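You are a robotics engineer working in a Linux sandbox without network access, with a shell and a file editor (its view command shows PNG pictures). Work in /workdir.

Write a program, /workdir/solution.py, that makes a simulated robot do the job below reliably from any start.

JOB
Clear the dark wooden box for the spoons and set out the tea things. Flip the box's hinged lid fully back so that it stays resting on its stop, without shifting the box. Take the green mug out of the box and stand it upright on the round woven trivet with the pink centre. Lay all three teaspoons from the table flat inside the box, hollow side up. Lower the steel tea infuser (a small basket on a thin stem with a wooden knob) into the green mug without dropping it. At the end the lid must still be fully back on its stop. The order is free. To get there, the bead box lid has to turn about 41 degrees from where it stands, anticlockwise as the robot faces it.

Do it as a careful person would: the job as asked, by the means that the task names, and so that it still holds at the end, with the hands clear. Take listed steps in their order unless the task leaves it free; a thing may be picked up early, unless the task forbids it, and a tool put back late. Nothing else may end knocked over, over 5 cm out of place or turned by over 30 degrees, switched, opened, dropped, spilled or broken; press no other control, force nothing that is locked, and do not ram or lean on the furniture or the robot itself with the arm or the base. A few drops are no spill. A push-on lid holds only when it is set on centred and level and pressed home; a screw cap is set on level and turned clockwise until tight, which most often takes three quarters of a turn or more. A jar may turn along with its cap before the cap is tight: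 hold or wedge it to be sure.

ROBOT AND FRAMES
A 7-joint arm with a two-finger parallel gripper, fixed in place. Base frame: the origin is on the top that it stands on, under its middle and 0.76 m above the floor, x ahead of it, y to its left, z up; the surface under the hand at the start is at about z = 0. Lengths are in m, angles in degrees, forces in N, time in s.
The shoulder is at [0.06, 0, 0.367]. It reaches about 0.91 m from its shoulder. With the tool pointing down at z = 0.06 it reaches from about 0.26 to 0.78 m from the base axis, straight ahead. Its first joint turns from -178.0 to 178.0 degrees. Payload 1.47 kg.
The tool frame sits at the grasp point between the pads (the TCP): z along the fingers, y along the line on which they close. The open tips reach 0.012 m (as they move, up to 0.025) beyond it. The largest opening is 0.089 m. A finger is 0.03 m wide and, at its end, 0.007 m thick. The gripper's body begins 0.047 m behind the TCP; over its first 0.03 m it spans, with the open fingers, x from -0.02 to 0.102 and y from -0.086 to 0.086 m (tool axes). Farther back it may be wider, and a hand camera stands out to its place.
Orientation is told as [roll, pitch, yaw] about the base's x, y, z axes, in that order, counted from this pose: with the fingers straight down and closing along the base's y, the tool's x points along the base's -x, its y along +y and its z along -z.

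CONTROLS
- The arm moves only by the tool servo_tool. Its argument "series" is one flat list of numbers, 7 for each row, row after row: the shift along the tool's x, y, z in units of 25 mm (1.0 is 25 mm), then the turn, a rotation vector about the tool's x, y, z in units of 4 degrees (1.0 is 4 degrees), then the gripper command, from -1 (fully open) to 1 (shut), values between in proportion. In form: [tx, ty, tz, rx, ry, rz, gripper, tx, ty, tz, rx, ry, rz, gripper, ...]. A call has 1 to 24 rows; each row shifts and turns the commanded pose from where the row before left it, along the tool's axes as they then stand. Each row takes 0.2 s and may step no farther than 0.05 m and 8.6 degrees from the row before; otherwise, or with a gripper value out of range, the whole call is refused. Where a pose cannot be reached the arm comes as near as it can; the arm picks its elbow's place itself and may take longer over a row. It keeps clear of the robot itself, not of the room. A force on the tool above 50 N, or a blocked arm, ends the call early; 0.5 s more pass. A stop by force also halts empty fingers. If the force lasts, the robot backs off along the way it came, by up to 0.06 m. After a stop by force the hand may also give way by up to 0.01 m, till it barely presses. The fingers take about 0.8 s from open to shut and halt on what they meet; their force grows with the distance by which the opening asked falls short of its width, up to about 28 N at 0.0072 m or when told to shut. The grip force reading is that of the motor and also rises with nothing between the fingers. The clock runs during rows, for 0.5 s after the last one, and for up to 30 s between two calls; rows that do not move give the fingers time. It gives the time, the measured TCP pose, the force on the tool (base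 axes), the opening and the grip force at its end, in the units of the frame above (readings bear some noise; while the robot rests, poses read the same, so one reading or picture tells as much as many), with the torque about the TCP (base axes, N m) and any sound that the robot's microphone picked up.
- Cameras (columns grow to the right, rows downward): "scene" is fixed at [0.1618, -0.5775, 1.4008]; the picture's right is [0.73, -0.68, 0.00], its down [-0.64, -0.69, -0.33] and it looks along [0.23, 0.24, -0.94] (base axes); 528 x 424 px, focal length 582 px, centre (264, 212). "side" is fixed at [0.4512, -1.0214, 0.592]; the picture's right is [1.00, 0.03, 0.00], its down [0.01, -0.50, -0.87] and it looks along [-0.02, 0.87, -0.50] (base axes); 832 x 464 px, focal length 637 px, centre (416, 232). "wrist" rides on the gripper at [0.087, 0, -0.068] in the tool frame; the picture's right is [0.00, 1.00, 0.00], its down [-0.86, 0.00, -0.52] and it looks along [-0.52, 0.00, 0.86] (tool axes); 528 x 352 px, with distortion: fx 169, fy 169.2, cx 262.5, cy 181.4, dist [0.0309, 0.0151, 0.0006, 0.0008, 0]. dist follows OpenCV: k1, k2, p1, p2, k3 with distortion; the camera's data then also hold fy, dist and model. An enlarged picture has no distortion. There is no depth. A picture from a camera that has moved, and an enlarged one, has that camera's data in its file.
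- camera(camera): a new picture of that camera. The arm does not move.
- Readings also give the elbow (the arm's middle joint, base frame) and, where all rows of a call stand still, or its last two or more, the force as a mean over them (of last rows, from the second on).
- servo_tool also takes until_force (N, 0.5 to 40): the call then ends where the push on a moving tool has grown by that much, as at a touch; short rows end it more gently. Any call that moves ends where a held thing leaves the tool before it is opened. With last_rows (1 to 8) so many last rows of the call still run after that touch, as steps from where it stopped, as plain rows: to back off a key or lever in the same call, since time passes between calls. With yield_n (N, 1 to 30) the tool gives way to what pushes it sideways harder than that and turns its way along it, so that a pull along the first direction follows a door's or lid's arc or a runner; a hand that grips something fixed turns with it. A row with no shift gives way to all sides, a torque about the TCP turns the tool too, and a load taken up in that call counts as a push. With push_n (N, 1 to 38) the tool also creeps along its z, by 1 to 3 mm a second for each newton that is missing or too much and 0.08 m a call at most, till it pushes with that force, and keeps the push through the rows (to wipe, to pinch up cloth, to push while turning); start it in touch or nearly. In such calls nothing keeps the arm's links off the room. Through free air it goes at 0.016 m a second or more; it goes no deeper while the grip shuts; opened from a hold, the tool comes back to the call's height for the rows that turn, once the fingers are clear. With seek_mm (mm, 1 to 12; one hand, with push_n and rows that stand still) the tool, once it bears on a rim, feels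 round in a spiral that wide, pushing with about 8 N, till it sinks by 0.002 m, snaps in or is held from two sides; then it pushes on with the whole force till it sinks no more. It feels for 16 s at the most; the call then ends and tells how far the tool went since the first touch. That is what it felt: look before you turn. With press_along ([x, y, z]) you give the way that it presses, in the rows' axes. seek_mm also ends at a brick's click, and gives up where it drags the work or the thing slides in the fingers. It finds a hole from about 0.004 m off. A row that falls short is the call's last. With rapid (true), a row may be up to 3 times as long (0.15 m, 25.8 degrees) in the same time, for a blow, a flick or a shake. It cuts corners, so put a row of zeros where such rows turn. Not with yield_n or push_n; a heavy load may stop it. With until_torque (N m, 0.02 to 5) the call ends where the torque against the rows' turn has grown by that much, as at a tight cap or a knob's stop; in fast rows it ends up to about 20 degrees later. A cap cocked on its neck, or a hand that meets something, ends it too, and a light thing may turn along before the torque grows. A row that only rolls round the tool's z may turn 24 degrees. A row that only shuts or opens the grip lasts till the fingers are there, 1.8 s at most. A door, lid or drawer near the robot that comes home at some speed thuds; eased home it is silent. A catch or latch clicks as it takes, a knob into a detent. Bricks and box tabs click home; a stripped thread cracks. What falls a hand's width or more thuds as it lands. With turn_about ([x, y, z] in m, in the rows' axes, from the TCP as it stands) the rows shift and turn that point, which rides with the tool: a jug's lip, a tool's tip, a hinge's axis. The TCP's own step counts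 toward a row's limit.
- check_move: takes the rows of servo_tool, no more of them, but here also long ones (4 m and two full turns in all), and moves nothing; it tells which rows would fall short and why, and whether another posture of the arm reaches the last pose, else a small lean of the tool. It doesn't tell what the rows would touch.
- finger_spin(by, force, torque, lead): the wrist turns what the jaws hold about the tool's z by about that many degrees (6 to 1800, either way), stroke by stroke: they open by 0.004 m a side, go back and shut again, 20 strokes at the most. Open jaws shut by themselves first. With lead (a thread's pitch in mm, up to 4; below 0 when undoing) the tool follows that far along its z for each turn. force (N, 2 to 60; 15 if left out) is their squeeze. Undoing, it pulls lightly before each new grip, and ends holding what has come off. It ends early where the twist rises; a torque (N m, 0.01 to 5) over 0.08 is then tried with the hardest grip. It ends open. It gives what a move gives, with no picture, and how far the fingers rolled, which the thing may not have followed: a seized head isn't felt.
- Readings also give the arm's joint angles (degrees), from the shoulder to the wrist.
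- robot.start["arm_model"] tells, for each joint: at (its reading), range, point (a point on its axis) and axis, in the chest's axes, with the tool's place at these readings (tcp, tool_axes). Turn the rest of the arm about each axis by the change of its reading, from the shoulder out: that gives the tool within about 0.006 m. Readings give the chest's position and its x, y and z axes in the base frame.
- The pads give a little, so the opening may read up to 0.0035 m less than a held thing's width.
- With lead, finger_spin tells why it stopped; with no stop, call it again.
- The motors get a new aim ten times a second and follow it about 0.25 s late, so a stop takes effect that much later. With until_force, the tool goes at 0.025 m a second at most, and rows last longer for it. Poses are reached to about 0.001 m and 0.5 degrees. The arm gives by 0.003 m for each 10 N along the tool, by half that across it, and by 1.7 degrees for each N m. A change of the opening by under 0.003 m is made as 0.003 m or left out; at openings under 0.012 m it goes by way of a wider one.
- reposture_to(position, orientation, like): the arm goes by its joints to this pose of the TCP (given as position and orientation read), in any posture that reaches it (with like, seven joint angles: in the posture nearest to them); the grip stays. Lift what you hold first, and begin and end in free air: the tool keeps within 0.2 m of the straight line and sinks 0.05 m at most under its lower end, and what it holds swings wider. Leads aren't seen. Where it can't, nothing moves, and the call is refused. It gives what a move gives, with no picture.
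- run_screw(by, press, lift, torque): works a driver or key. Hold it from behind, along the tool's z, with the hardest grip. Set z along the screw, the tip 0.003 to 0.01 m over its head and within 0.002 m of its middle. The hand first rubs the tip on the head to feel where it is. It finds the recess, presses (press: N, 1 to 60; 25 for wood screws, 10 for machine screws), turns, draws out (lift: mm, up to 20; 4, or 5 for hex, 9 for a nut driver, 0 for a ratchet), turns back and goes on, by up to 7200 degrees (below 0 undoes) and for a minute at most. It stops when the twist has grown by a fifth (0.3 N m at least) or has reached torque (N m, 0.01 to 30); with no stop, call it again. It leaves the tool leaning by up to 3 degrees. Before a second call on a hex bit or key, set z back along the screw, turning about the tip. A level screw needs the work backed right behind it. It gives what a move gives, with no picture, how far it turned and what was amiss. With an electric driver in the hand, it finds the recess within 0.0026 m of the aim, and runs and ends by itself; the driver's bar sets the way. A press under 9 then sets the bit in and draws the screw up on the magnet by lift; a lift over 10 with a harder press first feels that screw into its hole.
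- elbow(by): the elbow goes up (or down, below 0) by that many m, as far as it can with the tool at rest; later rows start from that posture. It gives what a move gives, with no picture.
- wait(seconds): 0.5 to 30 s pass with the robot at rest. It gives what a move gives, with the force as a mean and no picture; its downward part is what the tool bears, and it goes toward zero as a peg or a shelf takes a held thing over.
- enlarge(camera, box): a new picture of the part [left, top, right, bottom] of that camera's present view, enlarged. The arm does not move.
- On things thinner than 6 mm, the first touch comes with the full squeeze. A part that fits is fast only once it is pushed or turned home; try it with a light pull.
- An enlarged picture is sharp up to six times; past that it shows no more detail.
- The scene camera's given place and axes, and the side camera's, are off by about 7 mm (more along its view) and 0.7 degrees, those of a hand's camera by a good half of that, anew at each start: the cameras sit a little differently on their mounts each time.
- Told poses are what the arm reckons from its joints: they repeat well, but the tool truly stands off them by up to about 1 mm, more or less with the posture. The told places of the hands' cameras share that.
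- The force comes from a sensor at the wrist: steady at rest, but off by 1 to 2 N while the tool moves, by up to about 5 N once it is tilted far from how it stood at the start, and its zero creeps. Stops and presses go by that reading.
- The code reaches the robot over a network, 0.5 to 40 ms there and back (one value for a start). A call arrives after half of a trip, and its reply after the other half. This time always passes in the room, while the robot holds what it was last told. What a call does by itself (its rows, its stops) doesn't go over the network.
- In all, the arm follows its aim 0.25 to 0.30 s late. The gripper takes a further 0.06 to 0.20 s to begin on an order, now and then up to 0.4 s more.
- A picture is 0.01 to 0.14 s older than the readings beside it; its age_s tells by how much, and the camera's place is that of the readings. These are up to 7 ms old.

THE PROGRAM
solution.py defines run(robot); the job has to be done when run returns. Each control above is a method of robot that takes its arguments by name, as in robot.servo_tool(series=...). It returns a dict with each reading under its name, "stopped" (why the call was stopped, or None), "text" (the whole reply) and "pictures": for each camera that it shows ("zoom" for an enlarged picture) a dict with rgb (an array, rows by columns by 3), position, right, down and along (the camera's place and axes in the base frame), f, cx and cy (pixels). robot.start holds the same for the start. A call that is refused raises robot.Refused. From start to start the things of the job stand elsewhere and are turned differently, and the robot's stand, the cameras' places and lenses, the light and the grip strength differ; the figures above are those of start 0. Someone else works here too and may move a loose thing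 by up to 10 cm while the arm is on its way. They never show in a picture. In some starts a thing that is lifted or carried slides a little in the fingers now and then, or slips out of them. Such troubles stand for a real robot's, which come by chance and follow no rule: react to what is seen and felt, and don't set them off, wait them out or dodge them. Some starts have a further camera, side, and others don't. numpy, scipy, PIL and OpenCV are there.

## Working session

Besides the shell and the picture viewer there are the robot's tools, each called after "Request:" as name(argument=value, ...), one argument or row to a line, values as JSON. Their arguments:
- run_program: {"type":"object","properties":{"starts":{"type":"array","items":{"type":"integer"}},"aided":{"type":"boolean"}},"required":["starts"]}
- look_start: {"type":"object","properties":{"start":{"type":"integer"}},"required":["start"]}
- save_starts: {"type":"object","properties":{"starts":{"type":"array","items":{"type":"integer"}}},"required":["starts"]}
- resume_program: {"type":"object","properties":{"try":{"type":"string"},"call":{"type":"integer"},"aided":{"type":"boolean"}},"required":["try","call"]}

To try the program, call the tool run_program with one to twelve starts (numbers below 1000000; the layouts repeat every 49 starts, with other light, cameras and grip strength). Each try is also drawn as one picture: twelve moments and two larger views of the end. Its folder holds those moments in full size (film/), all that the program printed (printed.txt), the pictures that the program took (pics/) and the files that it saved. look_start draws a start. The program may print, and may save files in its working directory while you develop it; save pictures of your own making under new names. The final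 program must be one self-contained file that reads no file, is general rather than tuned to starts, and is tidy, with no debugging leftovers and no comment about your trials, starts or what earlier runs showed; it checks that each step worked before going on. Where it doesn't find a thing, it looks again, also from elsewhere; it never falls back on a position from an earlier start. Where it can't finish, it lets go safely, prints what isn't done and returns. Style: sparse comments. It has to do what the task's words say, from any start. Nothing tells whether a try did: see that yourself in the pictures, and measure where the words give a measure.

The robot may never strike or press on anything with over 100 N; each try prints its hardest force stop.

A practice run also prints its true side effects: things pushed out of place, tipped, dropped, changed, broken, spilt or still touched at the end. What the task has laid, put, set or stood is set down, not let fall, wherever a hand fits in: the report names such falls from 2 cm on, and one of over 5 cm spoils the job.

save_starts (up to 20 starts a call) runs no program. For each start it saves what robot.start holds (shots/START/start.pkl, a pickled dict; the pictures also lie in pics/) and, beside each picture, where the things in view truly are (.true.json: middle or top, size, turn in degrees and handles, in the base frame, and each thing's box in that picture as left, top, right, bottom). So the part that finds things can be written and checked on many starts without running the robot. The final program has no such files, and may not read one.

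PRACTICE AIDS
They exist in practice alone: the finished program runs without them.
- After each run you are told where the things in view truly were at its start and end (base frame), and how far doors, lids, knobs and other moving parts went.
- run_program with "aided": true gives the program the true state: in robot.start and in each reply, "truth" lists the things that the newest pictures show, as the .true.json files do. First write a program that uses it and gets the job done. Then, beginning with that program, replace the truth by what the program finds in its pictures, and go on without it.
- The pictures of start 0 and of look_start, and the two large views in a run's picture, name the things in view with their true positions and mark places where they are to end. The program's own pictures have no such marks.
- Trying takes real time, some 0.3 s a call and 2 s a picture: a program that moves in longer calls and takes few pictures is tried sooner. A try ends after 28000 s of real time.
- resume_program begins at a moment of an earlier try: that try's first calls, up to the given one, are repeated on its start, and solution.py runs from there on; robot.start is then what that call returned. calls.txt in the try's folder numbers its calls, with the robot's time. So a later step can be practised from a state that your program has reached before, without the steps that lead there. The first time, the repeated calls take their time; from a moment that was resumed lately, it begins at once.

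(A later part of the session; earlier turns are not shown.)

```bash
cd /workdir && cat src/a_head.py src/c_arm.py src/z_debug.py; cat mk.sh rv.py cl.py endv.py
```

```text
"""Open the box, set the mug on the trivet, lay the spoons in the box, lower the infuser into the mug."""
import itertools
from collections import Counter, namedtuple
from contextlib import suppress
from functools import lru_cache

import cv2
import numpy as np
from scipy.ndimage import maximum_filter, uniform_filter1d
from scipy.optimize import least_squares
from scipy.spatial.transform import Rotation as Rot

# Sizes in m, angles in degrees. The box's x runs along its hinge, which is on its +y side.
BOX_HALF = np.array([0.11, 0.07])
BOX_WALL, BOX_RIM, BOX_FLOOR = 0.008, 0.055, 0.006
HINGE = np.array([0.0, 0.072, BOX_RIM])
LID_LENGTH, LID_THICK, LID_AJAR, LID_STOP = 0.154, 0.007, 59.0, 100.0
MUG_RADIUS, MUG_HEIGHT = 0.039, 0.095
TRIVET_TOP = 0.023
BASKET_RADIUS, BASKET_TOP = 0.02, 0.045
KNOB_RADIUS, KNOB_HEIGHT = 0.0076, 0.131
FULL_GAP, EMPTY_GAP = 0.0888, 0.0018
LOOK_HEIGHT = 0.3
SHOULDER = np.array([0.06, 0.0])
UP = np.array([0.0, 0.0, 1.0])


# ---------------------------------------------------------------- geometry

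def wrap(angle):
    return (angle + 180) % 360 - 180


def turn(axis, angle):
    return Rot.from_euler(axis, angle, degrees=True).as_matrix()


def at(place, z):
    return np.array([place[0], place[1], z], float)


def apart(a, b):
    return float(np.hypot(a[0] - b[0], a[1] - b[1]))


def bearing(place):
    return np.degrees(np.arctan2(place[1] - SHOULDER[1], place[0] - SHOULDER[0]))


def polar(reach, angle, z):
    return at(SHOULDER, z) + turn('z', angle)[:, 0] * reach


def aim(heading, tilt=0.0, roll=0.0):
    """Tool axes: the camera on the heading's side, the fingers leaning ahead by tilt and left by roll."""
    return turn('ZYX', [heading, -tilt, roll]) @ np.diag([1.0, -1.0, -1.0])


def placed(poses, points):
    """Model points (M, 3) put at N poses of x, y and yaw: (N, M, 3)."""
    poses = np.atleast_2d(poses)
    c, s = np.cos(np.radians(poses[:, 2:3])), np.sin(np.radians(poses[:, 2:3]))
    x, y, z = np.asarray(points, float).T
    return np.stack([poses[:, :1] + c * x - s * y, poses[:, 1:2] + s * x + c * y, z + 0 * c], -1)


def local(pose, point):
    return turn('z', -pose[2]) @ (np.asarray(point, float) - at(pose, 0))


def arc(a, b, z, start=0, end=360, count=25, x=0.0):
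    t = np.radians(np.linspace(start, end, count))
    return np.stack([x + a * np.cos(t), b * np.sin(t), z + 0 * t], -1)


def pieces(line):
    return np.stack([line[:-1], line[1:]], 1)


def straight(a, b, step=0.012):
    a, b = np.array(a, float), np.array(b, float)
    return pieces(np.linspace(a, b, int(np.linalg.norm(b - a) / step) + 2))


class Solid(namedtuple('Solid', 'centre axes half round', defaults=[False])):
    """A block, or a cylinder about its z."""

    def moved(self, pose):
        return self._replace(centre=placed(pose, [self.centre])[0, 0], axes=turn('z', pose[2]) @ self.axes)

    def distance(self, points):
        q = (points - self.centre) @ self.axes
        if self.round:
            q = np.stack([np.hypot(q[..., 0], q[..., 1]), 0 * q[..., 1], q[..., 2]], -1)
        d = np.abs(q) - self.half
        return np.linalg.norm(np.maximum(d, 0), axis=-1) + np.minimum(d.max(-1), 0)

    def hides(self, points, eye):
        a, b = (points - self.centre) @ self.axes, (eye - points) @ self.axes + 1e-12
        half = self.half * ([0.9, 0.9, 1] if self.round else 1) - 0.0007
        t = np.sort([(-half - a) / b, (half - a) / b], axis=0)
        return np.maximum(t[0].max(-1), 0) < np.minimum(t[1].min(-1), 1)

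    def corners(self):
        return self.centre + (np.array(list(itertools.product((-1, 1), repeat=3))) * self.half) @ self.axes.T

    def edges(self):
        c = self.corners()
        return np.concatenate([straight(c[i], c[i | bit]) for i in range(8) for bit in (1, 2, 4) if not i & bit])

    def skin(self, step=0.012):
        q = np.stack(np.meshgrid(*[np.linspace(-1, 1, int(2 * h / step) + 2) for h in self.half]), -1).reshape(-1, 3)
        q = q[np.abs(q).max(1) == 1]
        if self.round:
            q[:, :2] /= np.maximum(np.hypot(q[:, :1], q[:, 1:2]), 1)
        return self.centre + (q * self.half) @ self.axes.T


def block(low, high):
    low, high = np.array(low, float), np.array(high, float)
    return Solid((low + high) / 2, np.eye(3), np.abs(high - low) / 2)


def cylinder(place, radius, low, high):
    return Solid(at(place, (low + high) / 2), np.eye(3), np.array([radius, radius, (high - low) / 2]), True)


def lid_axes(angle):
    """In the box's frame: along the hinge, from the free edge to the hinge, and out of the lid's top."""
    return turn('x', -angle)


def lid_solid(angle):
    half = np.array([BOX_HALF[0], LID_LENGTH / 2, LID_THICK / 2])
    return Solid(HINGE + lid_axes(angle) @ (half * [0, -1, 1]), lid_axes(angle), half)


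def wall_solids():
    x, y = BOX_HALF
    return [block([-x, s * y, 0], [x, s * (y - BOX_WALL), BOX_RIM]) for s in (1, -1)] + \
           [block([s * x, -y, 0], [s * (x - BOX_WALL), y, BOX_RIM]) for s in (1, -1)]


def mug_solids(pose, foot):
    handle = block([0.03, -0.008, foot + 0.02], [0.078, 0.008, foot + 0.088])
    return [cylinder(pose, MUG_RADIUS, foot, foot + MUG_HEIGHT), handle.moved(pose)]


def infuser_solids(place, foot=0.0):
    return [cylinder(place, BASKET_RADIUS, foot, foot + BASKET_TOP), cylinder(place, 0.01, foot, foot + 0.14)]


def spoon_solids(pose, z=0.0):
    bowls = [cylinder((x, 0), r, z, z + 0.01) for x, r in ((0.036, 0.0125), (0.047, 0.0145), (0.059, 0.011))]
    return [s.moved(pose) for s in bowls + [block([-0.07, -0.004, z], [0.024, 0.004, z + 0.014])]]


def tip_length(gap):
    """How far the fingertips reach beyond the TCP."""
    return np.interp(gap, [0.0, 0.04, 0.065, FULL_GAP], [0.025, 0.025, 0.021, 0.012])


def finger_solids(gap):
    tip, inner = tip_length(gap), gap / 2
    shapes = [(0.007, tip, tip - 0.012), (0.014, tip - 0.012, tip - 0.043)]
    return [block([-0.0155, s * inner, a], [0.0155, s * (inner + thick), b]) for thick, a, b in shapes for s in (1, -1)]


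@lru_cache
def hand_points(gap):
    """Points on the fingers, knuckles, body, camera and wrist, in the tool's frame."""
    tip, wide = tip_length(gap), gap / FULL_GAP
    bends = [(gap / 2 + 0.021, tip - 0.0455), (gap / 2 + 0.0535 - 0.01 * wide, tip - 0.063 - 0.016 * wide),
             (0.05, -0.09)]
    links = [np.linspace([x, s * a[0], a[1]], [x, s * b[0], b[1]], 8)
             for a, b in zip(bends, bends[1:]) for x in (-0.009, 0.009) for s in (1, -1)]
    body = [block([-0.025, -0.053, -0.047], [0.037, 0.053, -0.145]),
            block([-0.056, -0.018, -0.075], [-0.03, 0.018, -0.12]),
            block([0.072, -0.045, -0.06], [0.112, 0.045, -0.1]),
            cylinder((0, 0), 0.05, -0.26, -0.145)]
    return np.concatenate(links + [s.skin(0.008) for s in finger_solids(gap)] + [s.skin(0.016) for s in body])


def clearance(poses, points, solids):
    """For each tool pose, the least distance from the points that ride on the tool to the solids."""
    cloud = np.array([p + points @ R.T for p, R in poses])
    return np.min([s.distance(cloud).min(1) for s in solids], 0)


def backed(pose, by):
    return pose[0] - pose[1][:, 2] * by, pose[1]


def approach_clearance(pose, length, points, solids):
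    return clearance([backed(pose, by) for by in np.linspace(0, length, 6)], points, solids).min()


# ---------------------------------------------------------------- the arm

class Setback(Exception):
    """A step cannot go on as planned."""


def station(pose):
    """A tool pose as reach, bearing, height, heading off the bearing, tilt and roll."""
    p, R = pose
    heading, tilt, roll = Rot.from_matrix(R @ aim(0)).as_euler('ZYX', degrees=True)
    return np.array([apart(p, SHOULDER), bearing(p), p[2], wrap(heading - bearing(p)), -tilt, roll])


def pose_at(s):
    return polar(*s[:3]), aim(s[1] + s[3], s[4], s[5])


def raised(s, z):
    """The station lifted to z, and kept out of where the elbow would have to fold past its end."""
    return np.r_[max(s[0], 0.24), s[1], max(s[2], z), s[3:]]


def angle_between(a, b):
    return np.degrees(Rot.from_matrix(a.T @ b).magnitude())


def eased(length, angle, step):
    """Fractions of a move for successive rows, starting and ending gently."""
    count = int(1.5 * max(length / step, angle / 7)) + 1
    t = np.arange(1, count + 1) / count
    return t * t * (3 - 2 * t)


def sweep(stations, step):
    """Tool poses through the stations, curving round the base."""
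    poses = []
    for a, b in zip(stations, stations[1:]):
        d = np.abs(b - a)
        length = np.linalg.norm([d[0], np.radians(d[1]) * max(a[0], b[0]), d[2]])
        angle = abs(b[1] + b[3] - a[1] - a[3]) + np.hypot(d[4], d[5])
        if length > 0.001 or angle > 0.5:
            poses += [pose_at(a + (b - a) * t) for t in eased(length, angle, step)]
    return poses


class Arm:
    FLIP = np.diag([-1.0, 1.0, -1.0])

    def __init__(self, robot):
        self.robot, self.opening, self.mount = robot, FULL_GAP, np.zeros(6)
        self.load = None
        self.take(robot.start)
        self.lens = robot.start['pictures']['wrist']
        self.eye = (self.lens['position'] - self.p) @ self.R
        self.lens_axes = camera_axes(self.lens) @ self.R

    def take(self, reply):
        self.p, self.R = np.array(reply['position'], float), turn('xyz', reply['orientation']) @ self.FLIP
        self.gap, self.joints = reply['finger_gap'], reply['joint angles']
        return reply.get('stopped')

    @property
    def pose(self):
        return self.p, self.R

    def points(self):
        hand = hand_points(round(self.gap, 3))
        return hand if self.load is None else np.concatenate([hand, self.load])

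    def series(self, poses):
        rows = []
        for (p, R), (q, S) in zip([self.pose] + poses, poses):
            spin = Rot.from_matrix(R.T @ S).as_rotvec(degrees=True)
            rows += [*((q - p) @ R / 0.025), *(spin / 4), 1 - 2 * self.opening / FULL_GAP]
        return [float(x) for x in rows]

    def follow(self, poses, touch=None):
        """Go through the poses. With touch (N), stop at a contact and tell whether there was one."""
        options = {'until_force': touch} if touch else {}
        # Low and close to the base the wrist is bent backward; it needs the elbow up to unbend the right way.
        if self.joints[5] < 0 and 15 < abs(self.joints[4]) < 90 and any(p[2] > self.p[2] + 0.02 for p, _ in poses):
            self.take(self.robot.elbow(by=0.05))
        for i in range(0, len(poses), 24):
            part = poses[i:i + 24]
            stopped = self.take(self.robot.servo_tool(series=self.series(part), **options))
            touched = bool(touch and stopped and 'force' in stopped)
            if self.load is not None and stopped and not touched:
                self.take(self.robot.wait(seconds=1))
            if self.load is not None and self.gap < EMPTY_GAP:
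                self.load = None
                raise Setback('the thing slipped out of the fingers')
            if touched:
                return True
            if stopped:
                raise Setback(f'the arm was stopped: {stopped}')
            if np.linalg.norm(self.p - part[-1][0]) > 0.009 or angle_between(self.R, part[-1][1]) > 4:
                raise Setback('the arm fell short of its aim')
        return False

    def line(self, pose, step=0.02, touch=None):
        shift, spin = pose[0] - self.p, Rot.from_matrix(self.R.T @ pose[1]).as_rotvec()
        length, angle = np.linalg.norm(shift), np.degrees(np.linalg.norm(spin))
        count = int(max(length / step, angle / 5)) + 1
        parts = np.arange(1, count + 1) / count if touch else eased(length, angle, step)
        return self.follow([(self.p + shift * t, self.R @ Rot.from_rotvec(spin * t).as_matrix()) for t in parts], touch)

    def jump(self, pose):
        """Go by the joints, high above the table, into the posture with the elbow straight up."""
        s = station(pose)
        orientation = Rot.from_matrix(pose[1] @ self.FLIP).as_euler('xyz', degrees=True)
        self.take(self.robot.reposture_to(position=pose[0].tolist(), orientation=orientation.tolist(),
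                                          like=[float(s[1]), 15, 0, 115, 0, 55, float(-s[3])]))

    def grip(self, opening):
        self.opening = opening
        self.take(self.robot.servo_tool(series=self.series([self.pose]) * 2))

    def reaches(self, poses):
        way = [pose_at(s) for s in np.linspace(station(self.pose), station(poses[0]), 5)[1:-1]]
        return 'every row is in reach' in self.robot.check_move(series=self.series(way + poses))['text']

    def look(self, point=None, radius=0.0):
        """An enlarged picture of what is within radius of the point, or of all the table in view."""
        height, width = self.lens['rgb'].shape[:2]
        size, middle = np.array([width, height]) * 2 / 3, np.array([width / 2, height / 3])
        if point is not None:
            q = self.lens_axes @ ((point - self.p) @ self.R - self.eye)
            depth = max(q[2], 0.05)
            size = np.array([width, height]) * np.clip(2 * radius * self.lens['f'] / depth / height, 0.3, 1)
            middle = [self.lens['cx'], self.lens['cy']] + self.lens['f'] * q[:2] / depth
        corner = np.clip(middle - size / 2, 0, [width, height] - size)
        box = [int(c) for c in (*corner, *(corner + size))]
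        picture = self.robot.enlarge(camera='wrist', box=box)['pictures']['zoom']
        in_the_way = [s.corners() for s in finger_solids(self.gap)] + ([] if self.load is None else [self.load])
        return View(picture, self.mount, [self.p + points @ self.R.T for points in in_the_way])



# ======== development only
import pickle as _pk, time as _t, traceback as _tb
_log = open('log.txt', 'w', buffering=1)
_state = dict(clock=0.0, truth={}, n=0, pics=[])
def _f(x):
    if isinstance(x, np.ndarray): return str(np.round(x, 4).tolist()) if x.size < 8 else f'<{x.shape}>'
    if isinstance(x, (float, np.floating)): return f'{x:.3f}'
    if isinstance(x, (list, tuple)): return '[' + ' '.join(_f(y) for y in x[:5]) + ']'
    if isinstance(x, View): return f'V{x.n}'
    return str(x)[:60]
def _L(*a): print(f"{_state['clock']:6.1f} #{_state['n']}", *a, file=_log)
class _Robot:
    def __init__(s, r): s.r = r; s.start = r.start; s.Refused = r.Refused
    def __getattr__(s, k):
        def call(**a):
            t = _t.time(); _state['n'] += 1
            try: r = getattr(s.r, k)(**a)
            except s.Refused as e:
                _L('  .', k, 'REFUSED', e); raise
            _state['clock'] = r.get('clock', _state['clock'])
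            if 'position' in r:
                _L('  .', k, len(a.get('series', [])) // 7, a.get('until_force', ''), r['position'], r['orientation'], 'F', r['force'], r['wrist_torque'], 'gap', r['finger_gap'], 'q', r['joint angles'], r['stopped'] or '', r.get('sound', ''), r.get('sounds', ''), f'{_t.time() - t:.1f}s')
                extra = set(r) - {'position', 'orientation', 'force', 'wrist_torque', 'finger_gap', 'grasp_force', 'joint angles', 'elbow', 'clock', 'stopped', 'text', 'pictures', 'truth', 'chest position', 'chest axes', 'mean force'}; extra = {e for e in extra if not e.startswith(('joints allow', 'stopped in'))}
                if extra: _L('  . EXTRA', {e: r[e] for e in extra})
            elif k == 'check_move': _L('  .', k, r['text'][:150])
            if k == 'enlarge':
                _state['last'] = dict(pic=r['pictures']['zoom'], truth=r.get('truth'), call=_state['n'])
                for q in r.get('truth') or []:
                    if q['name'] in ('teaspoon', 'mug', 'filled tea infuser', 'round weaving', 'bead box', 'bead box lid'):
                        key = (q['name'], tuple(q.get('centre', q.get('top'))), q.get('yaw'), q.get('tilt'))
                        if key not in _state['truth']:
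                            _state['truth'][key] = 1; _L('  T', *key, q.get('now', ''), q.get('foot_top_z', ''))
            return r
        return call
_series = Arm.series
_take = Arm.take
_err = open('err.txt', 'w')
def series(s, poses):
    s._t = poses[-1]; s._n = len(poses); return _series(s, poses)
def take(s, r):
    o = _take(s, r)
    if getattr(s, '_t', None) is not None:
        print(_state['n'], s._n, int(bool(o)), *np.round((s.p - s._t[0]) * 1000, 2), *np.round(Rot.from_matrix(s.R @ s._t[1].T).as_rotvec(degrees=True), 2), file=_err, flush=True)
    s._t = None
    return o
Arm.series, Arm.take = series, take
_look = Arm.look
def look(s, *a, **k):
    v = _look(s, *a, **k); v.n = len(_state['pics'])
    _state['pics'].append(dict(_state['last'], p=s.p, R=s.R, gap=s.gap, mount=s.mount)); _L('  look', v.n)
    return v
Arm.look = look
def _wrap(holder, name, show=True):
    fn = holder[name] if isinstance(holder, dict) else getattr(holder, name)
    def w(*a, **k):
        if not isinstance(holder, dict): _L('>', name)
        r = fn(*a, **k)
        if r is not None: _L('  =', name, _f(r))
        return r
    if isinstance(holder, dict): holder[name] = w
    else: setattr(holder, name, w)
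for _n in ('find_spoons', 'find_infusers', 'find_trivet', 'find_mug', 'knob_in_mug', 'likeness', 'fit_box', 'fit_lid', 'calibrate'): _wrap(globals(), _n)
for _n in ('open_lid', 'move_mug', 'move_spoon', 'park_spoon', 'level_spoon', 'lay_in_box', 'park_infuser', 'lower_infuser', 'recover', 'pick', 'set_down'): _wrap(Job, _n)
_cs = Job.count_spoons
def cs(s):
    r = _cs(s); _L('  laid', [_f(np.r_[local(s.box, at(p, 0))[:2], wrap(p[2] - s.box[2])]) for p in s.laid]); return r
Job.count_spoons = cs
_rc = Job.recover
def rc(s):
    _pk.dump(({k: v for k, v in s.__dict__.items() if k not in ('arm', 'trivet_view')}, {k: v for k, v in s.arm.__dict__.items() if k != 'robot'}), open(f"state{_state['n']}.pkl", 'wb')); _rc(s)
Job.recover = rc
_si = Setback.__init__
def si(s, *a): _L('!!', *a); _si(s, *a)
Setback.__init__ = si
_run = run
def run(robot):
    t = _t.time()
    try: _run(_Robot(robot))
    except Exception:
        _L(_tb.format_exc()); print(_tb.format_exc()[-300:])
    _pk.dump(_state['pics'], open('pics.pkl', 'wb')); print(f"clock {_state['clock']} real {_t.time() - t:.0f} cpu {_t.process_time():.0f}")
cd /workdir && cat src/a_head.py src/b_vision.py src/c_arm.py src/d_job.py > lib.py
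if [ "$1" = final ]; then cp lib.py solution.py; else cat lib.py src/z_debug.py > solution.py; fi
python -m py_compile solution.py
import sys,glob,pickle
from lib import *
from mont import mont
def pics(run): return pickle.load(open(f'/workdir/runs/{run}/pics.pkl','rb'))
def view(e): return View(e['pic'],e['mount'],[e['p']+s.corners()@e['R'].T for s in finger_solids(e['gap'])])
if __name__=='__main__':
    ims=[]
    for a in sys.argv[2:]:
        run,ks=a.split(':');P=pics(run)
        for k in ks.split(','):
            i=P[int(k)]['pic']['rgb'].copy(); cv2.putText(i,f'{run}:{k}',(5,16),0,.5,(255,255,0),1); ims.append(i)
    mont(ims,int(sys.argv[1]),'/workdir/v/m.png')
def draw(v,models,k=2,gam=1):
    i=cv2.resize((255*(v.rgb/255)**gam).astype(np.uint8),None,fx=k,fy=k,interpolation=cv2.INTER_CUBIC)
    for P,c in models:
        for a,b in (v.pixels(P)+.5)*k-.5: cv2.line(i,tuple(np.round(a*16).astype(int)),tuple(np.round((a+(b-a)*.6)*16).astype(int)),c,1,cv2.LINE_AA,4)
    return i
def put(pose,m): return placed(np.array(pose,float),m.reshape(-1,3))[0].reshape(-1,2,3)
def spm(z): return np.concatenate([pieces(l) for l in spoon_outline(0,z)])
import json,glob,os,sys
from PIL import Image
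from lib import *
def files(run): return sorted(glob.glob(f'/workdir/runs/{run}/pics/*_zoom.png'),key=lambda f:int(os.path.basename(f).split('_')[0]))
def cview(f,mount=np.zeros(6)):
    d=json.load(open(f[:-4]+'.json')); d['rgb']=np.array(Image.open(f).convert('RGB')); return View(d,mount)
if __name__=='__main__':
    run=sys.argv[1]
    for k in range(int(sys.argv[2]),int(sys.argv[3])):
        f=files(run)[k]; v=cview(f); c=v.on_plane(np.array([0.5,0.5])*v.rgb.shape[1::-1],0)
        print(k,os.path.basename(f),'eye',v.eye.round(3),[(p.round(3).tolist(),round(s,2)) for p,s in find_spoons(v,c,0.15) if s>0.55])
import sys,glob,cv2,os
from PIL import Image
import numpy as np
from mont import mont
ims=[]
for d in sorted(glob.glob(f'runs/{sys.argv[1]}_*')):
    fs=sorted(glob.glob(d+'/pics/*_zoom.png'),key=lambda f:int(os.path.basename(f).split('_')[0]))
    a=np.array(Image.open(fs[-1]).convert('RGB'))[:300,150:360]; b=np.array(Image.open(fs[-2]).convert('RGB'))[40:340,170:370]
    i=np.concatenate([(255*(a/255)**.8).astype(np.uint8),b],1).copy(); cv2.putText(i,d[5:],(3,14),0,.5,(255,255,0),1); ims.append(i)
mont(ims,4,'/workdir/v/m.png')
```

```bash
cd /workdir && sed -n 298,432p src/d_job.py
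```

```text
    def pick(self, name, grasp, hover, still_there, widths, solids):
        """Come above the grasp, make sure of the thing, close on it and lift it."""
        arm = self.arm
        if abs(arm.gap - grasp.gap) > 0.003:
            arm.grip(grasp.gap)
        self.travel(backed(grasp.pose, hover))
        if not still_there():
            raise Setback('the thing is no longer where it was')
        touched = arm.line(backed(grasp.pose, 0.006), 0.005, touch=4) or arm.line(grasp.pose, 0.002, touch=4)
        if touched and np.linalg.norm(arm.p - grasp.pose[0]) > 0.004:
            raise Setback('the hand met something on its way down')
        if name == 'spoon':
            if not still_there():
                raise Setback('the spoon does not lie between the fingers')
            # The handle lies low, so narrow the fingers round it and bring their tips down to the table.
            arm.grip(SPOON_GAP)
            arm.line(backed(grasp.pose, -0.008), 0.001, touch=2)
        arm.grip(0.0)
        if not widths[0] < arm.gap < widths[1]:
            arm.grip(grasp.gap)
            raise Setback('the grip missed')
        self.held, arm.load = name, (skin(solids) - arm.p) @ arm.R

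    def set_down(self, pose, gap, force, early=0.012):
        """Lower the load until it bears, then open to gap."""
        arm = self.arm
        down = (pose[0] - arm.p) / np.linalg.norm(pose[0] - arm.p)
        touched = arm.line((pose[0] - down * 0.01, pose[1]), 0.005, force) or \
            arm.line((pose[0] + down * 0.008, pose[1]), 0.0012, force)
        if not touched or arm.p[2] - pose[0][2] > early:
            raise Setback('the load did not come to rest where it should')
        self.held = arm.load = None
        arm.grip(gap)

    def free_spots(self, model, yaws, near, without):
        """Poses on bare table for a thing with these points, the roomiest first."""
        spots = [polar(r, b, 0)[:2] for r in np.arange(0.34, 0.6, 0.02) for b in np.arange(-75, 60, 3)]
        poses = np.array([[*spot, bearing(spot) + yaw] for spot in spots for yaw in yaws])
        points = placed(poses, model)
        room = self.room_at(points).min(1)
        poses, points, room = poses[room > 0.012], points[room > 0.012], room[room > 0.012]
        column = placed(poses, [[0, 0, z] for z in (0.08, 0.14, 0.2)])
        away, overhead = (np.min([s.distance(p).min(1) for s in self.solids(without, LID_STOP)], 0)
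                          for p in (points, column))
        worth = np.minimum(room, 0.04) + np.minimum(away, 0.11) + 2 * np.minimum(overhead, 0.1) \
            - 0.04 * np.linalg.norm(poses[:, :2] - near[:2], axis=1)
        return [poses[k] for k in np.argsort(-worth)[:60] if away[k] > 0.02 and not self.in_box(poses[k])]

    def put_aside(self):
        arm = self.arm
        arm.line((arm.p + 0.03 * UP, arm.R))
        cloud = arm.load @ arm.R.T
        for spot in self.free_spots(cloud[::7] * [1, 1, 0], [-bearing(arm.p)], arm.p, ()):
            pose = at(spot, -cloud[:, 2].min()), turn('z', spot[2]) @ arm.R
            if abs(station(pose)[3]) < 160 and approach_clearance(pose, 0.07, arm.points(), self.solids()) > 0.01:
                self.travel((pose[0] + 0.06 * UP, pose[1]))
                return self.set_down(pose, min(arm.gap + 0.02, FULL_GAP), 3, 0.04)
        raise Setback('there is no room to set the load down')

    def put_down_here(self):
        arm = self.arm
        lowest = (arm.p + arm.load @ arm.R.T)[:, 2].min()
        arm.line((arm.p - (lowest + 0.01) * UP, arm.R), 0.003, touch=2.5)

    def recover(self):
        """After a setback, set down whatever is held, note where it is and draw the hand back."""
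        arm, held = self.arm, self.held
        for way in (self.put_aside, self.put_down_here):
            if arm.load is not None:
                with suppress(Setback, arm.robot.Refused):
                    way()
        self.held = arm.load = None
        if arm.opening == 0:
            arm.grip(min(arm.gap + 0.014, FULL_GAP))
        if held == 'mug':
            self.mug, self.mug_foot = at(arm.p, self.mug[2]), 0.0
        elif held == 'infuser':
            self.infuser = at(arm.p, 0)
        elif held == 'spoon':
            self.loose = [at(arm.p, station(arm.pose)[3] + bearing(arm.p))] + self.loose
        if arm.p[2] < 0.22:
            with suppress(Setback):
                arm.line(backed(arm.pose, 0.06))

    # ---- the lid

    def open_lid(self):
        arm = self.arm
        self.look_in_box()
        heading = self.along_box()
        ahead = np.cos(np.radians(heading - self.box[2]))

        def astride(angle, radius):
            point = HINGE + lid_axes(angle) @ [-0.05 * ahead, -radius, LID_THICK / 2]
            return placed(self.box, [point])[0, 0], aim(heading, 0, (90 - angle) * ahead)
        arm.grip(0.026)
        self.travel(astride(self.lid, LID_LENGTH + 0.06))
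        before = self.box
        if not self.see_box(arm.look(at(self.box, 0.07), 0.2)) or self.box is not before:
            raise Setback('the box is no longer where it was')
        if arm.line(astride(self.lid, LID_LENGTH + 0.002), 0.005, touch=3):
            raise Setback('the hand met the lid')
        swing = LID_STOP - self.lid
        angles = self.lid + swing * eased(np.radians(swing) * LID_LENGTH, swing, 0.007)
        arm.follow([astride(angle, LID_LENGTH + 0.002) for angle in angles])
        self.lid = LID_STOP
        arm.line(astride(LID_STOP, LID_LENGTH + 0.08))
        self.look_in_box()
        if not self.lid_is_open():
            raise Setback('the lid did not stay back')

    # ---- the mug

    def steady_spot(self):
        """Near the trivet's middle, a little toward the things that its edge lies on."""
        ways = arc(1, 1, 0, count=61)[:-1]
        bare = self.room_at(np.array([self.trivet + r * ways for r in np.linspace(0.11, 0.19, 5)])) > 0
        propped = -bare.mean(0) @ ways / len(ways)
        return self.trivet + 0.011 * propped / max(np.linalg.norm(propped), 0.08)

    def move_mug(self):
        arm = self.arm
        if self.trivet_view is None or apart(self.mug, self.trivet) > 0.08:
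            self.find_trivet()
        self.find_mug()
        mug, foot = self.mug, self.mug_foot
        solids = self.solids(('mug',)) + mug_solids(mug, foot)[1:]
        poses = [(at(mug, foot + 0.076), aim(bearing(mug) + off)) for off in range(-120, 121, 5)]
        pose = max(poses, key=lambda g: min(approach_clearance(g, MUG_HOVER, hand_points(FULL_GAP), solids), 0.015)
                   - 2e-5 * abs(station(g)[3]))
        if approach_clearance(pose, MUG_HOVER, hand_points(FULL_GAP), solids) < 0.002:
            raise Setback('there is no room to take the mug')

        def still_there():
            return self.see_mug(arm.look(at(mug, foot + 0.08), 0.09), mug, 0.02) and apart(self.mug, mug) < 0.004
```

```bash
cd /workdir && cat src/b_vision.py
```

```text
# ---------------------------------------------------------------- pictures

def blur(image, sigma):
    return cv2.GaussianBlur(image, (0, 0), sigma)


def sample(image, pixels):
    flat = pixels.reshape(-1, pixels.shape[-2], 2).astype(np.float32)
    rows = [cv2.remap(image, flat[i:i + 30000], None, cv2.INTER_LINEAR) for i in range(0, len(flat), 30000)]
    return np.concatenate(rows).reshape(pixels.shape[:-1] + image.shape[2:])


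def plane(centre, half, step, z):
    t = np.arange(-round(half / step), round(half / step) + 1) * step
    x, y = np.meshgrid(centre[0] + t, centre[1] + t)
    return np.dstack([x, y, np.full_like(x, z)])


def camera_axes(picture):
    return np.array([picture[k] for k in ('right', 'down', 'along')], float)


class View:
    """An undistorted picture, its camera, and the colour and edge maps that the finders use."""

    def __init__(self, picture, mount, in_the_way=()):
        self.rgb = np.asarray(picture['rgb'], np.float32)
        self.f, self.centre = picture['f'], np.array([picture['cx'], picture['cy']]) - 0.5
        self.told = np.array(picture['position'], float), camera_axes(picture)
        self.correct(mount)
        self.free = np.ones(self.rgb.shape[:2], np.float32)
        for corners in in_the_way:
            hull = cv2.convexHull(np.clip(self.pixels(corners), -3000, 3000).astype(np.int32))
            cv2.fillConvexPoly(self.free, hull, 0)
        self.free = cv2.erode(self.free, np.ones((7, 7)), borderValue=0)

        log = np.log(blur(self.rgb, 0.7) + 12)
        r, g, b = np.moveaxis(log, 2, 0)
        self.light = log.mean(2)
        self.red = np.clip(r - g, 0.0, 0.45)
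        self.green = np.clip((np.minimum(g - r, g - b - 0.08) - 0.04) / 0.12, 0, 1) * self.free
        self.pink = np.clip(np.minimum(r - g - 0.35, b - g + 0.08) / 0.15, 0, 1) * self.free
        slopes = cv2.Sobel(log, -1, 1, 0) / 8, cv2.Sobel(log, -1, 0, 1) / 8
        gx, gy = (3 * d - 2 * d.mean(2, keepdims=True) for d in slopes)
        energy = (gx * gx + gy * gy).mean(2) + 1e-8
        scale = energy + np.sqrt(energy * (blur(energy, 6) + 0.012 ** 2))
        # Edge directions as doubled angles, so that light-to-dark and dark-to-light count alike.
        self.edges = np.dstack([(gx * gx - gy * gy).mean(2), (2 * gx * gy).mean(2)]) * (self.free / scale)[..., None]

    def correct(self, mount):
        """Shift and turn the told camera by mount, in its own axes."""
        eye, axes = self.told
        self.eye, self.axes = eye + mount[:3] @ axes, Rot.from_rotvec(mount[3:]).as_matrix() @ axes

    def pixels(self, points):
        q = (points - self.eye) @ self.axes.T
        return np.where(q[..., 2:] > 0.01, self.centre + self.f * q[..., :2] / np.maximum(q[..., 2:], 0.01), -99.0)

    def on_plane(self, pixels, z):
        rays = np.insert((pixels - self.centre) / self.f, 2, 1.0, axis=-1) @ self.axes
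        return self.eye + rays * (z - self.eye[2]) / rays[..., 2:]

    def read(self, image, points):
        return sample(image, self.pixels(points))

    def sees(self, points, solids=()):
        """Which points lie in the picture, not too slantwise and not behind anything."""
        ray = self.eye - points
        seen = (self.read(self.free, points) > 0.99) & (ray[..., 2] > 0.55 * np.linalg.norm(ray, axis=-1))
        for solid in solids:
            seen &= ~solid.hides(points, self.eye)
        return seen

    def edge_fit(self, poses, model, edges=None):
        """How well an edge runs along each of the model's pieces (M, 2, 3) at each pose: (N, M), -1 to 1."""
        a, b = self.pixels(placed(poses, model[:, 0])), self.pixels(placed(poses, model[:, 1]))
        e = sample(self.edges if edges is None else edges, (a + b) / 2)
        dx, dy = np.moveaxis(b - a, -1, 0)
        return (e[..., 0] * (dy * dy - dx * dx) - 2 * e[..., 1] * dx * dy) / (dx * dx + dy * dy + 1e-9)


def search(score, start, span, count):
    """The best pose on a grid about start, and its score."""
    axes = [a + np.linspace(-s, s, n if s else 1) for a, s, n in zip(start, span, count)]
    poses = np.stack(np.meshgrid(*axes), -1).reshape(-1, len(axes))
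    scores = score(poses)
    return poses[np.argmax(scores)], float(scores.max())


def polish(score, pose, span, rounds=3):
    for k in range(rounds):
        pose, best = search(score, pose, np.array(span) / 2.2 ** k, [5] * len(span))
    return pose, best


def peaks(heat, grid, floor, most, size=11):
    tops = np.argwhere((heat == maximum_filter(heat, size)) & (heat > floor))
    return [grid[i, j] for i, j in sorted(tops, key=lambda t: -heat[tuple(t)])[:most]]


def mosaic(views, name, grid):
    """One of the views' maps, laid on a grid of points and averaged over the views that see them."""
    seen = [v.sees(grid) for v in views]
    total = sum(v.read(getattr(v, name), grid) * s for v, s in zip(views, seen))
    return (total / np.maximum(sum(seen), 1)).astype(np.float32)


def distinct(found, gap):
    kept = []
    for pose, score in sorted(found, key=lambda f: -f[1]):
        if all(apart(pose, other) > gap for other, _ in kept):
            kept.append((pose, score))
    return kept


def table_grain(view, grid):
    """The fine pattern of the table as this view shows it, and where it shows wood at all."""
    rgb = view.read(view.rgb, grid)
    r, g, b = np.moveaxis(blur(rgb, 2), 2, 0)
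    light = np.log(rgb.mean(2) + 10)
    grain = blur(light, 0.8) - blur(light, 5)
    wood = view.sees(grid) & (r > 1.1 * g) & (g > 0.98 * b) & (r < 2.2 * g)
    return grain / np.sqrt(blur(grain * grain, 6) + 0.02 ** 2), wood


def calibrate(views, grid):
    """The correction of the hand camera's mount that makes the views agree about the table's grain."""
    step = grid[0, 1, 0] - grid[0, 0, 0]
    flat = []
    for view in views:
        grain, wood = table_grain(view, grid)
        image = np.clip(128 + 50 * grain, 0, 255).astype(np.uint8)
        flat.append((view, image, cv2.erode(wood.astype(np.uint8), np.ones((15, 15)))))
    matches = []
    for (u, image_u, wood_u), (v, image_v, wood_v) in itertools.combinations(flat, 2):
        p = cv2.goodFeaturesToTrack(image_u, 80, 0.05, 12, mask=wood_u & wood_v, blockSize=9)
        if p is None:
            continue
        q, found, miss = cv2.calcOpticalFlowPyrLK(image_u, image_v, p, None, winSize=(21, 21), maxLevel=2)
        keep = ((found > 0) & (miss < 18) & (np.linalg.norm(q - p, axis=2) * step < 0.025)).ravel()
        if keep.sum() >= 4:
            p, q = (grid[0, 0] + np.insert(c[keep, 0] * step, 2, 0.0, axis=1) for c in (p, q))
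            matches.append((u, u.pixels(p), v, v.pixels(q)))

    def misfit(mount):
        for view in views:
            view.correct(mount)
        gaps = [(u.on_plane(p, 0) - v.on_plane(q, 0))[:, :2].ravel() for u, p, v, q in matches]
        return np.concatenate(gaps + [mount * np.repeat([0.1, 0.05], 3)])

    mount = np.zeros(6)
    for scale in (0.003, 0.001, 0.0005):
        mount = least_squares(misfit, mount, loss='cauchy', f_scale=scale, x_scale=0.003).x
    misfit(mount)
    return mount


def bare_table(views, grid):
    """Where the views show the same wood grain at the table's height, so that nothing lies there."""
    flat = [(*table_grain(view, grid), view.sees(grid)) for view in views]
    alike, pairs = np.zeros((2, *grid.shape[:2]))
    for (a, wood_a, seen_a), (b, wood_b, seen_b) in itertools.combinations(flat, 2):
        if (seen_a & seen_b).any():
            alike += (wood_a & wood_b) * blur(a * b, 4) / np.sqrt(blur(a * a, 4) * blur(b * b, 4) + 1e-6)
            pairs += seen_a & seen_b
    return cv2.medianBlur((alike > 0.4 * pairs + 0.01).astype(np.uint8), 7)


# ---------------------------------------------------------------- finding things

def visible(view, pose, model, solids):
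    return model[view.sees(placed(pose, model.mean(1))[0], solids)]


def model_score(views, pose, model, solids, soften=0):
    """A function that scores poses near pose by those edges of the model that can be seen."""
    parts = [(v, visible(v, pose, model, solids), blur(v.edges, soften) if soften else v.edges) for v in views]
    parts = [part for part in parts if len(part[1])]
    count = max(sum(len(m) for _, m, _ in parts), len(model) / 4)
    return lambda poses: sum((v.edge_fit(poses, m, e).sum(1) for v, m, e in parts), np.zeros(len(poses))) / count


def box_edges():
    x, y = BOX_HALF - BOX_WALL
    inner = [[x, y, BOX_RIM], [x, -y, BOX_RIM], [-x, -y, BOX_RIM], [-x, y, BOX_RIM]]
    outer = block([*-BOX_HALF, 0], [*BOX_HALF, BOX_RIM]).edges()
    return np.concatenate([outer] + [straight(inner[i - 1], inner[i]) for i in range(4)])


def box_score(views, pose, lid, others=(), soften=0):
    solids = [s.moved(pose) for s in wall_solids() + [lid_solid(lid), block([*-BOX_HALF, 0], [*BOX_HALF, BOX_FLOOR])]]
    model = np.concatenate([box_edges(), lid_solid(lid).edges()])
    return model_score(views, pose, model, solids + list(others), soften)


def fit_lid(views, pose, angles):
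    def score(angle):
        solids = [s.moved(pose) for s in wall_solids() + [lid_solid(angle)]]
        return model_score(views, pose, lid_solid(angle).edges(), solids)(pose[None])[0]
    return max(angles, key=score)


def fit_box(views, pose, lid, others=(), span=(0.008, 0.008, 3)):
    count = [int(s / unit) + 3 for s, unit in zip(span, (0.002, 0.002, 1))]
    pose, _ = search(box_score(views, pose, lid, others, 2), pose, span, count)
    return polish(box_score(views, pose, lid, others), pose, (0.003, 0.003, 1.5))


def find_box(views, near, lid, span=(0.06, 0.03), yaws=range(0, 360, 4)):
    """The box whose middle is within span, in its own axes, of near."""
    views = sorted(views, key=lambda v: apart(v.eye, near) + (not v.sees(at(near, 0.05)[None])[0]))[:4]
    shifts = np.mgrid[-span[0]:span[0]:0.007, -span[1]:span[1]:0.007, 0:1].reshape(3, -1).T
    found = []
    for yaw in yaws:
        start = np.array([near[0], near[1], yaw])
        poses = start + shifts @ turn('z', yaw).T
        scores = box_score(views, start, lid, soften=3)(poses)
        found.append((poses[scores.argmax()], scores.max()))
    return max((fit_box(views, pose, lid) for pose, _ in sorted(found, key=lambda f: -f[1])[:5]), key=lambda f: f[1])


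def green_spots(views, grid):
    return peaks(blur(mosaic(views, 'green', grid), 0.02 / (grid[0, 1, 0] - grid[0, 0, 0])), grid, 0.04, 4, 21)


def find_mug(views, near, span, foot, solids):
    """The upright green mug's place and the way its handle points, or None."""
    rim = np.concatenate([pieces(arc(r, r, foot + MUG_HEIGHT, count=33)) for r in (MUG_RADIUS, MUG_RADIUS - 0.004)])
    loop = np.array([[0.055, 0, 0.083], [0.066, 0, 0.078], [0.072, 0, 0.066], [0.072, 0, 0.054]]) + foot * UP
    wall = np.concatenate([arc(MUG_RADIUS, MUG_RADIUS, foot + z, count=37) for z in (0.05, 0.07)])

    def green(poses, model, body):
        points, total, count = placed(poses, model), 0, 1
        for v in views:
            seen = v.sees(points, solids) & (body.distance(v.on_plane(v.pixels(points), foot + 0.09)) > 0.003)
            total, count = total + (v.read(v.green, points) * seen).sum(1), count + seen.sum(1)
        return total / count

    grid = plane(near, span, 0.003, 0)
    heat = model_score(views, at(near, 0), rim, solids, 1.5)(grid.reshape(-1, 3)).reshape(grid.shape[:2])
    for spot in peaks(heat, grid, 0.05, 5):
        pose, score = polish(model_score(views, spot, rim, solids), spot, (0.003, 0.003, 0))
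        body = mug_solids(pose, foot)[0]
        poses = pose + np.outer(np.arange(0, 360, 4), UP)
        handle = uniform_filter1d(green(poses, loop, body), 5, mode='wrap')
        mouth = placed(pose, arc(0.025, 0.025, foot + MUG_HEIGHT))
        pale = sum(np.sum(v.sees(mouth, solids) * np.sign(0.22 - v.read(v.red, mouth))) for v in views) > 0
        if score > 0.27 and pale and max(handle.max(), green(pose, wall, body)[0]) > 0.25:
            return poses[handle.argmax()], handle.max() > 0.2
    return None


def find_trivet(views, grid):
    """Places with a pink ring about a pale nub and a broad pale weave round it, the best first."""
    step = grid[0, 1, 0] - grid[0, 0, 0]
    found = []
    for spot in peaks(blur(mosaic(views, 'pink', grid), 0.012 / step), grid, 0.08, 6):
        near = [v for v in views if v.sees(placed(at(spot, 0), arc(0.03, 0.03, TRIVET_TOP))[0]).all()]

        def score(poses):
            def ring(name, r):
                points = placed(poses, arc(r, r, TRIVET_TOP + 0.004))
                return np.mean([v.read(getattr(v, name), points) for v in near], 0)
            pink = (ring('pink', 0.013) + ring('pink', 0.019)) / 2
            weave = ring('red', 0.06).mean(1) + ring('pink', 0.045).mean(1)
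            return pink.mean(1) - pink.std(1) - ring('pink', 0.003).mean(1) - np.maximum(weave - 0.2, 0)
        if near:
            found.append(polish(score, at(spot, 0), (0.01, 0.01, 0)))
    return distinct(found, 0.05)


def trivet_middle(view, nub):
    """The middle of the pale weave's outline, where the trivet does not rock under a load."""
    grid = plane(nub, 0.13, 0.001, TRIVET_TOP)
    pale = blur(view.read(view.light, grid) - 3 * view.read(view.red, grid), 1)
    pale = cv2.morphologyEx(pale, cv2.MORPH_CLOSE, np.ones((9, 9)))

    def score(poses):
        def ring(r):
            return sample(pale, (placed(poses, arc(r, r, 0, count=60)) - grid[0, 0])[..., :2] / 0.001)
        return np.clip(ring(0.08) + ring(0.085) - ring(0.095) - ring(0.1), 0, 1).mean(1)
    return search(score, nub, (0.014, 0.014, 0), (15, 15, 1))[0]


def grey_spots(view, grid, most=12):
    """Small patches that are less red than the wood about them."""
    red, seen = view.read(view.red, grid), view.sees(grid).astype(np.float32)
    around, within = (blur(red * seen, s) / (blur(seen, s) + 1e-6) for s in (12, 4))
    return peaks((around - within) * (blur(seen, 4) > 0.8), grid, 0.015, most)


def spoon_outline(grow, z):
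    """Four quarters of the bowl and two sides of the arched handle, grown outward."""
    bowl = [arc(0.023 + grow, 0.0145 + grow, z + 0.008, side * a, side * (a + 75), 5, 0.047)
            for side in (1, -1) for a in (0, 75)]
    x = np.linspace(-0.066, 0.018, 11)
    width = np.maximum(np.interp(x, [-0.066, 0.018], [0.0047, 0.0022]) + grow, 0)
    height = z + np.interp(x, [-0.066, -0.01, 0.018], [0.003, 0.012, 0.013])
    return bowl + [np.stack([x, side * width, height], -1) for side in (1, -1)]


def spoon_score(view, z, soften=0):
    edges = blur(view.edges, soften) if soften else view.edges
    outline, inside, outside = (spoon_outline(grow, z) for grow in (0.0, -0.005, 0.005))
    ends = np.array([[x, y, z + 0.004] for x in (-0.066, -0.076) for y in (-0.002, 0.002)])
    steel = view.red - (0.12 * view.light if z else 0)
    hollow = np.concatenate([arc(0.016 * k, 0.01 * k, z + 0.005, count=9, x=0.047) for k in (0.4, 0.7, 1)])

    def score(poses):
        parts = []
        for line, a, b in zip(outline, inside, outside):
            greyer = view.read(steel, placed(poses, b)) - view.read(steel, placed(poses, a))
            parts.append(view.edge_fit(poses, pieces(line), edges).mean(1) + np.clip(greyer / 0.15, -1, 1).mean(1) / 2)
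        glitter = np.minimum(view.read(view.light, placed(poses, hollow)).std(1) / 0.18, 1)
        end = np.clip(view.read(steel, placed(poses, ends)) @ [-1, -1, 1, 1] / 0.3, -1, 1)
        return (0.55 * np.average(parts, 0, [1, 1, 1, 1, 2, 2]) + 0.35 * np.min(parts, 0) + 0.1 * end) * glitter
    return score


def separate(found):
    """The best of these spoons that do not lie in one another's place."""
    kept = []
    for pose, score in sorted(found, key=lambda f: -f[1]):
        axis = placed(pose, [[x, 0, 0] for x in np.linspace(-0.07, 0.07, 15)])[0]
        if all(np.mean([np.all(np.abs(local(other, p)[:2]) < (0.07, 0.011)) for p in axis]) < 0.3 for other, _ in kept):
            kept.append((pose, score))
    return kept


def find_spoons(view, near, span, z=0.0, solids=()):
    """Spoons that lie wholly in this view at height z, as poses with the bowl along +x."""
    def from_bowl(poses):
        return np.column_stack([placed(poses, [[-0.047, 0, 0]])[:, 0, :2], poses[:, 2]])
    rough, fine = spoon_score(view, z, 1.5), spoon_score(view, z)
    found = []
    for spot in grey_spots(view, plane(near, span + 0.07, 0.002, z + 0.008)):
        pose, _ = search(lambda p: rough(from_bowl(p)), at(spot, 0), (0.006, 0.006, 178), (5, 5, 90))
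        pose, score = polish(fine, from_bowl(pose[None])[0], (0.003, 0.003, 3))
        if view.sees(placed(pose, np.concatenate(spoon_outline(0, z)))[0], solids).mean() > 0.8:
            found.append((pose, score))
    return separate(found)


def infuser_score(view, place, foot=0.0, soften=0):
    """Scores an upright infuser by its lid's rim and even grey, its stem and its knob."""
    edges = blur(view.edges, soften) if soften else view.edges
    ray = at(place, 0) - view.eye * [1, 1, 0]
    side = np.cross(UP, ray) / np.linalg.norm(ray)
    rim = pieces(arc(BASKET_RADIUS, BASKET_RADIUS, foot + BASKET_TOP))
    stem = [straight(s * side + (foot + 0.05) * UP, s * side + (foot + 0.12) * UP) for s in (0.0016, -0.0016)]
    knob = pieces(arc(KNOB_RADIUS, KNOB_RADIUS, foot + KNOB_HEIGHT, count=13))
    disc, around = (arc(r, r, foot + BASKET_TOP) for r in (0.015, 0.026))

    def score(poses):
        round_fit = view.edge_fit(poses, rim, edges).reshape(len(poses), 4, -1).mean(2)
        top_fit = view.edge_fit(poses, np.concatenate(stem + [knob]), edges).mean(1)
        red_in, red_out = (np.median(view.read(view.red, placed(poses, ring)), 1) for ring in (disc, around))
        return (round_fit.mean(1) + round_fit.min(1)) / 2 + top_fit / 2 + np.clip(red_out - 2 * red_in, -0.15, 0.15) * 2
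    return score


def find_infusers(view, near, span):
    found = []
    for spot in grey_spots(view, plane(near, span + 0.03, 0.002, BASKET_TOP)):
        pose, _ = search(infuser_score(view, spot, soften=1.5), at(spot, 0), (0.015, 0.015, 0), (11, 11, 1))
        found.append(polish(infuser_score(view, pose), pose, (0.003, 0.003, 0)))
    return distinct(found, 0.02)


def knob_in_mug(view, mug, foot):
    """Whether the wooden knob shows against the mug's pale inside."""
    grid = plane(mug, 0.04, 0.001, foot + MUG_HEIGHT)
    inside = np.linalg.norm(grid[..., :2] - mug[:2], axis=-1) < MUG_RADIUS - 0.006
    r, _, b = view.read(view.rgb, grid)[inside].T
    warmth = (r - b) / np.percentile(r, 90)
    return np.sum(warmth > np.median(warmth) + 0.15) > 60


def likeness(before, now, place, radius):
    """How well two views agree about a disc round the place, from -1 to 1."""
    grid = plane(place, radius, 0.001, place[2])
    seen = before.sees(grid) & now.sees(grid) & (np.linalg.norm(grid - place, axis=-1) < radius)
    a, b = (blur(v.read(v.light, grid), 3)[seen] for v in (before, now))
    return np.corrcoef(a, b)[0, 1] if seen.sum() > 1000 else 0.0
```

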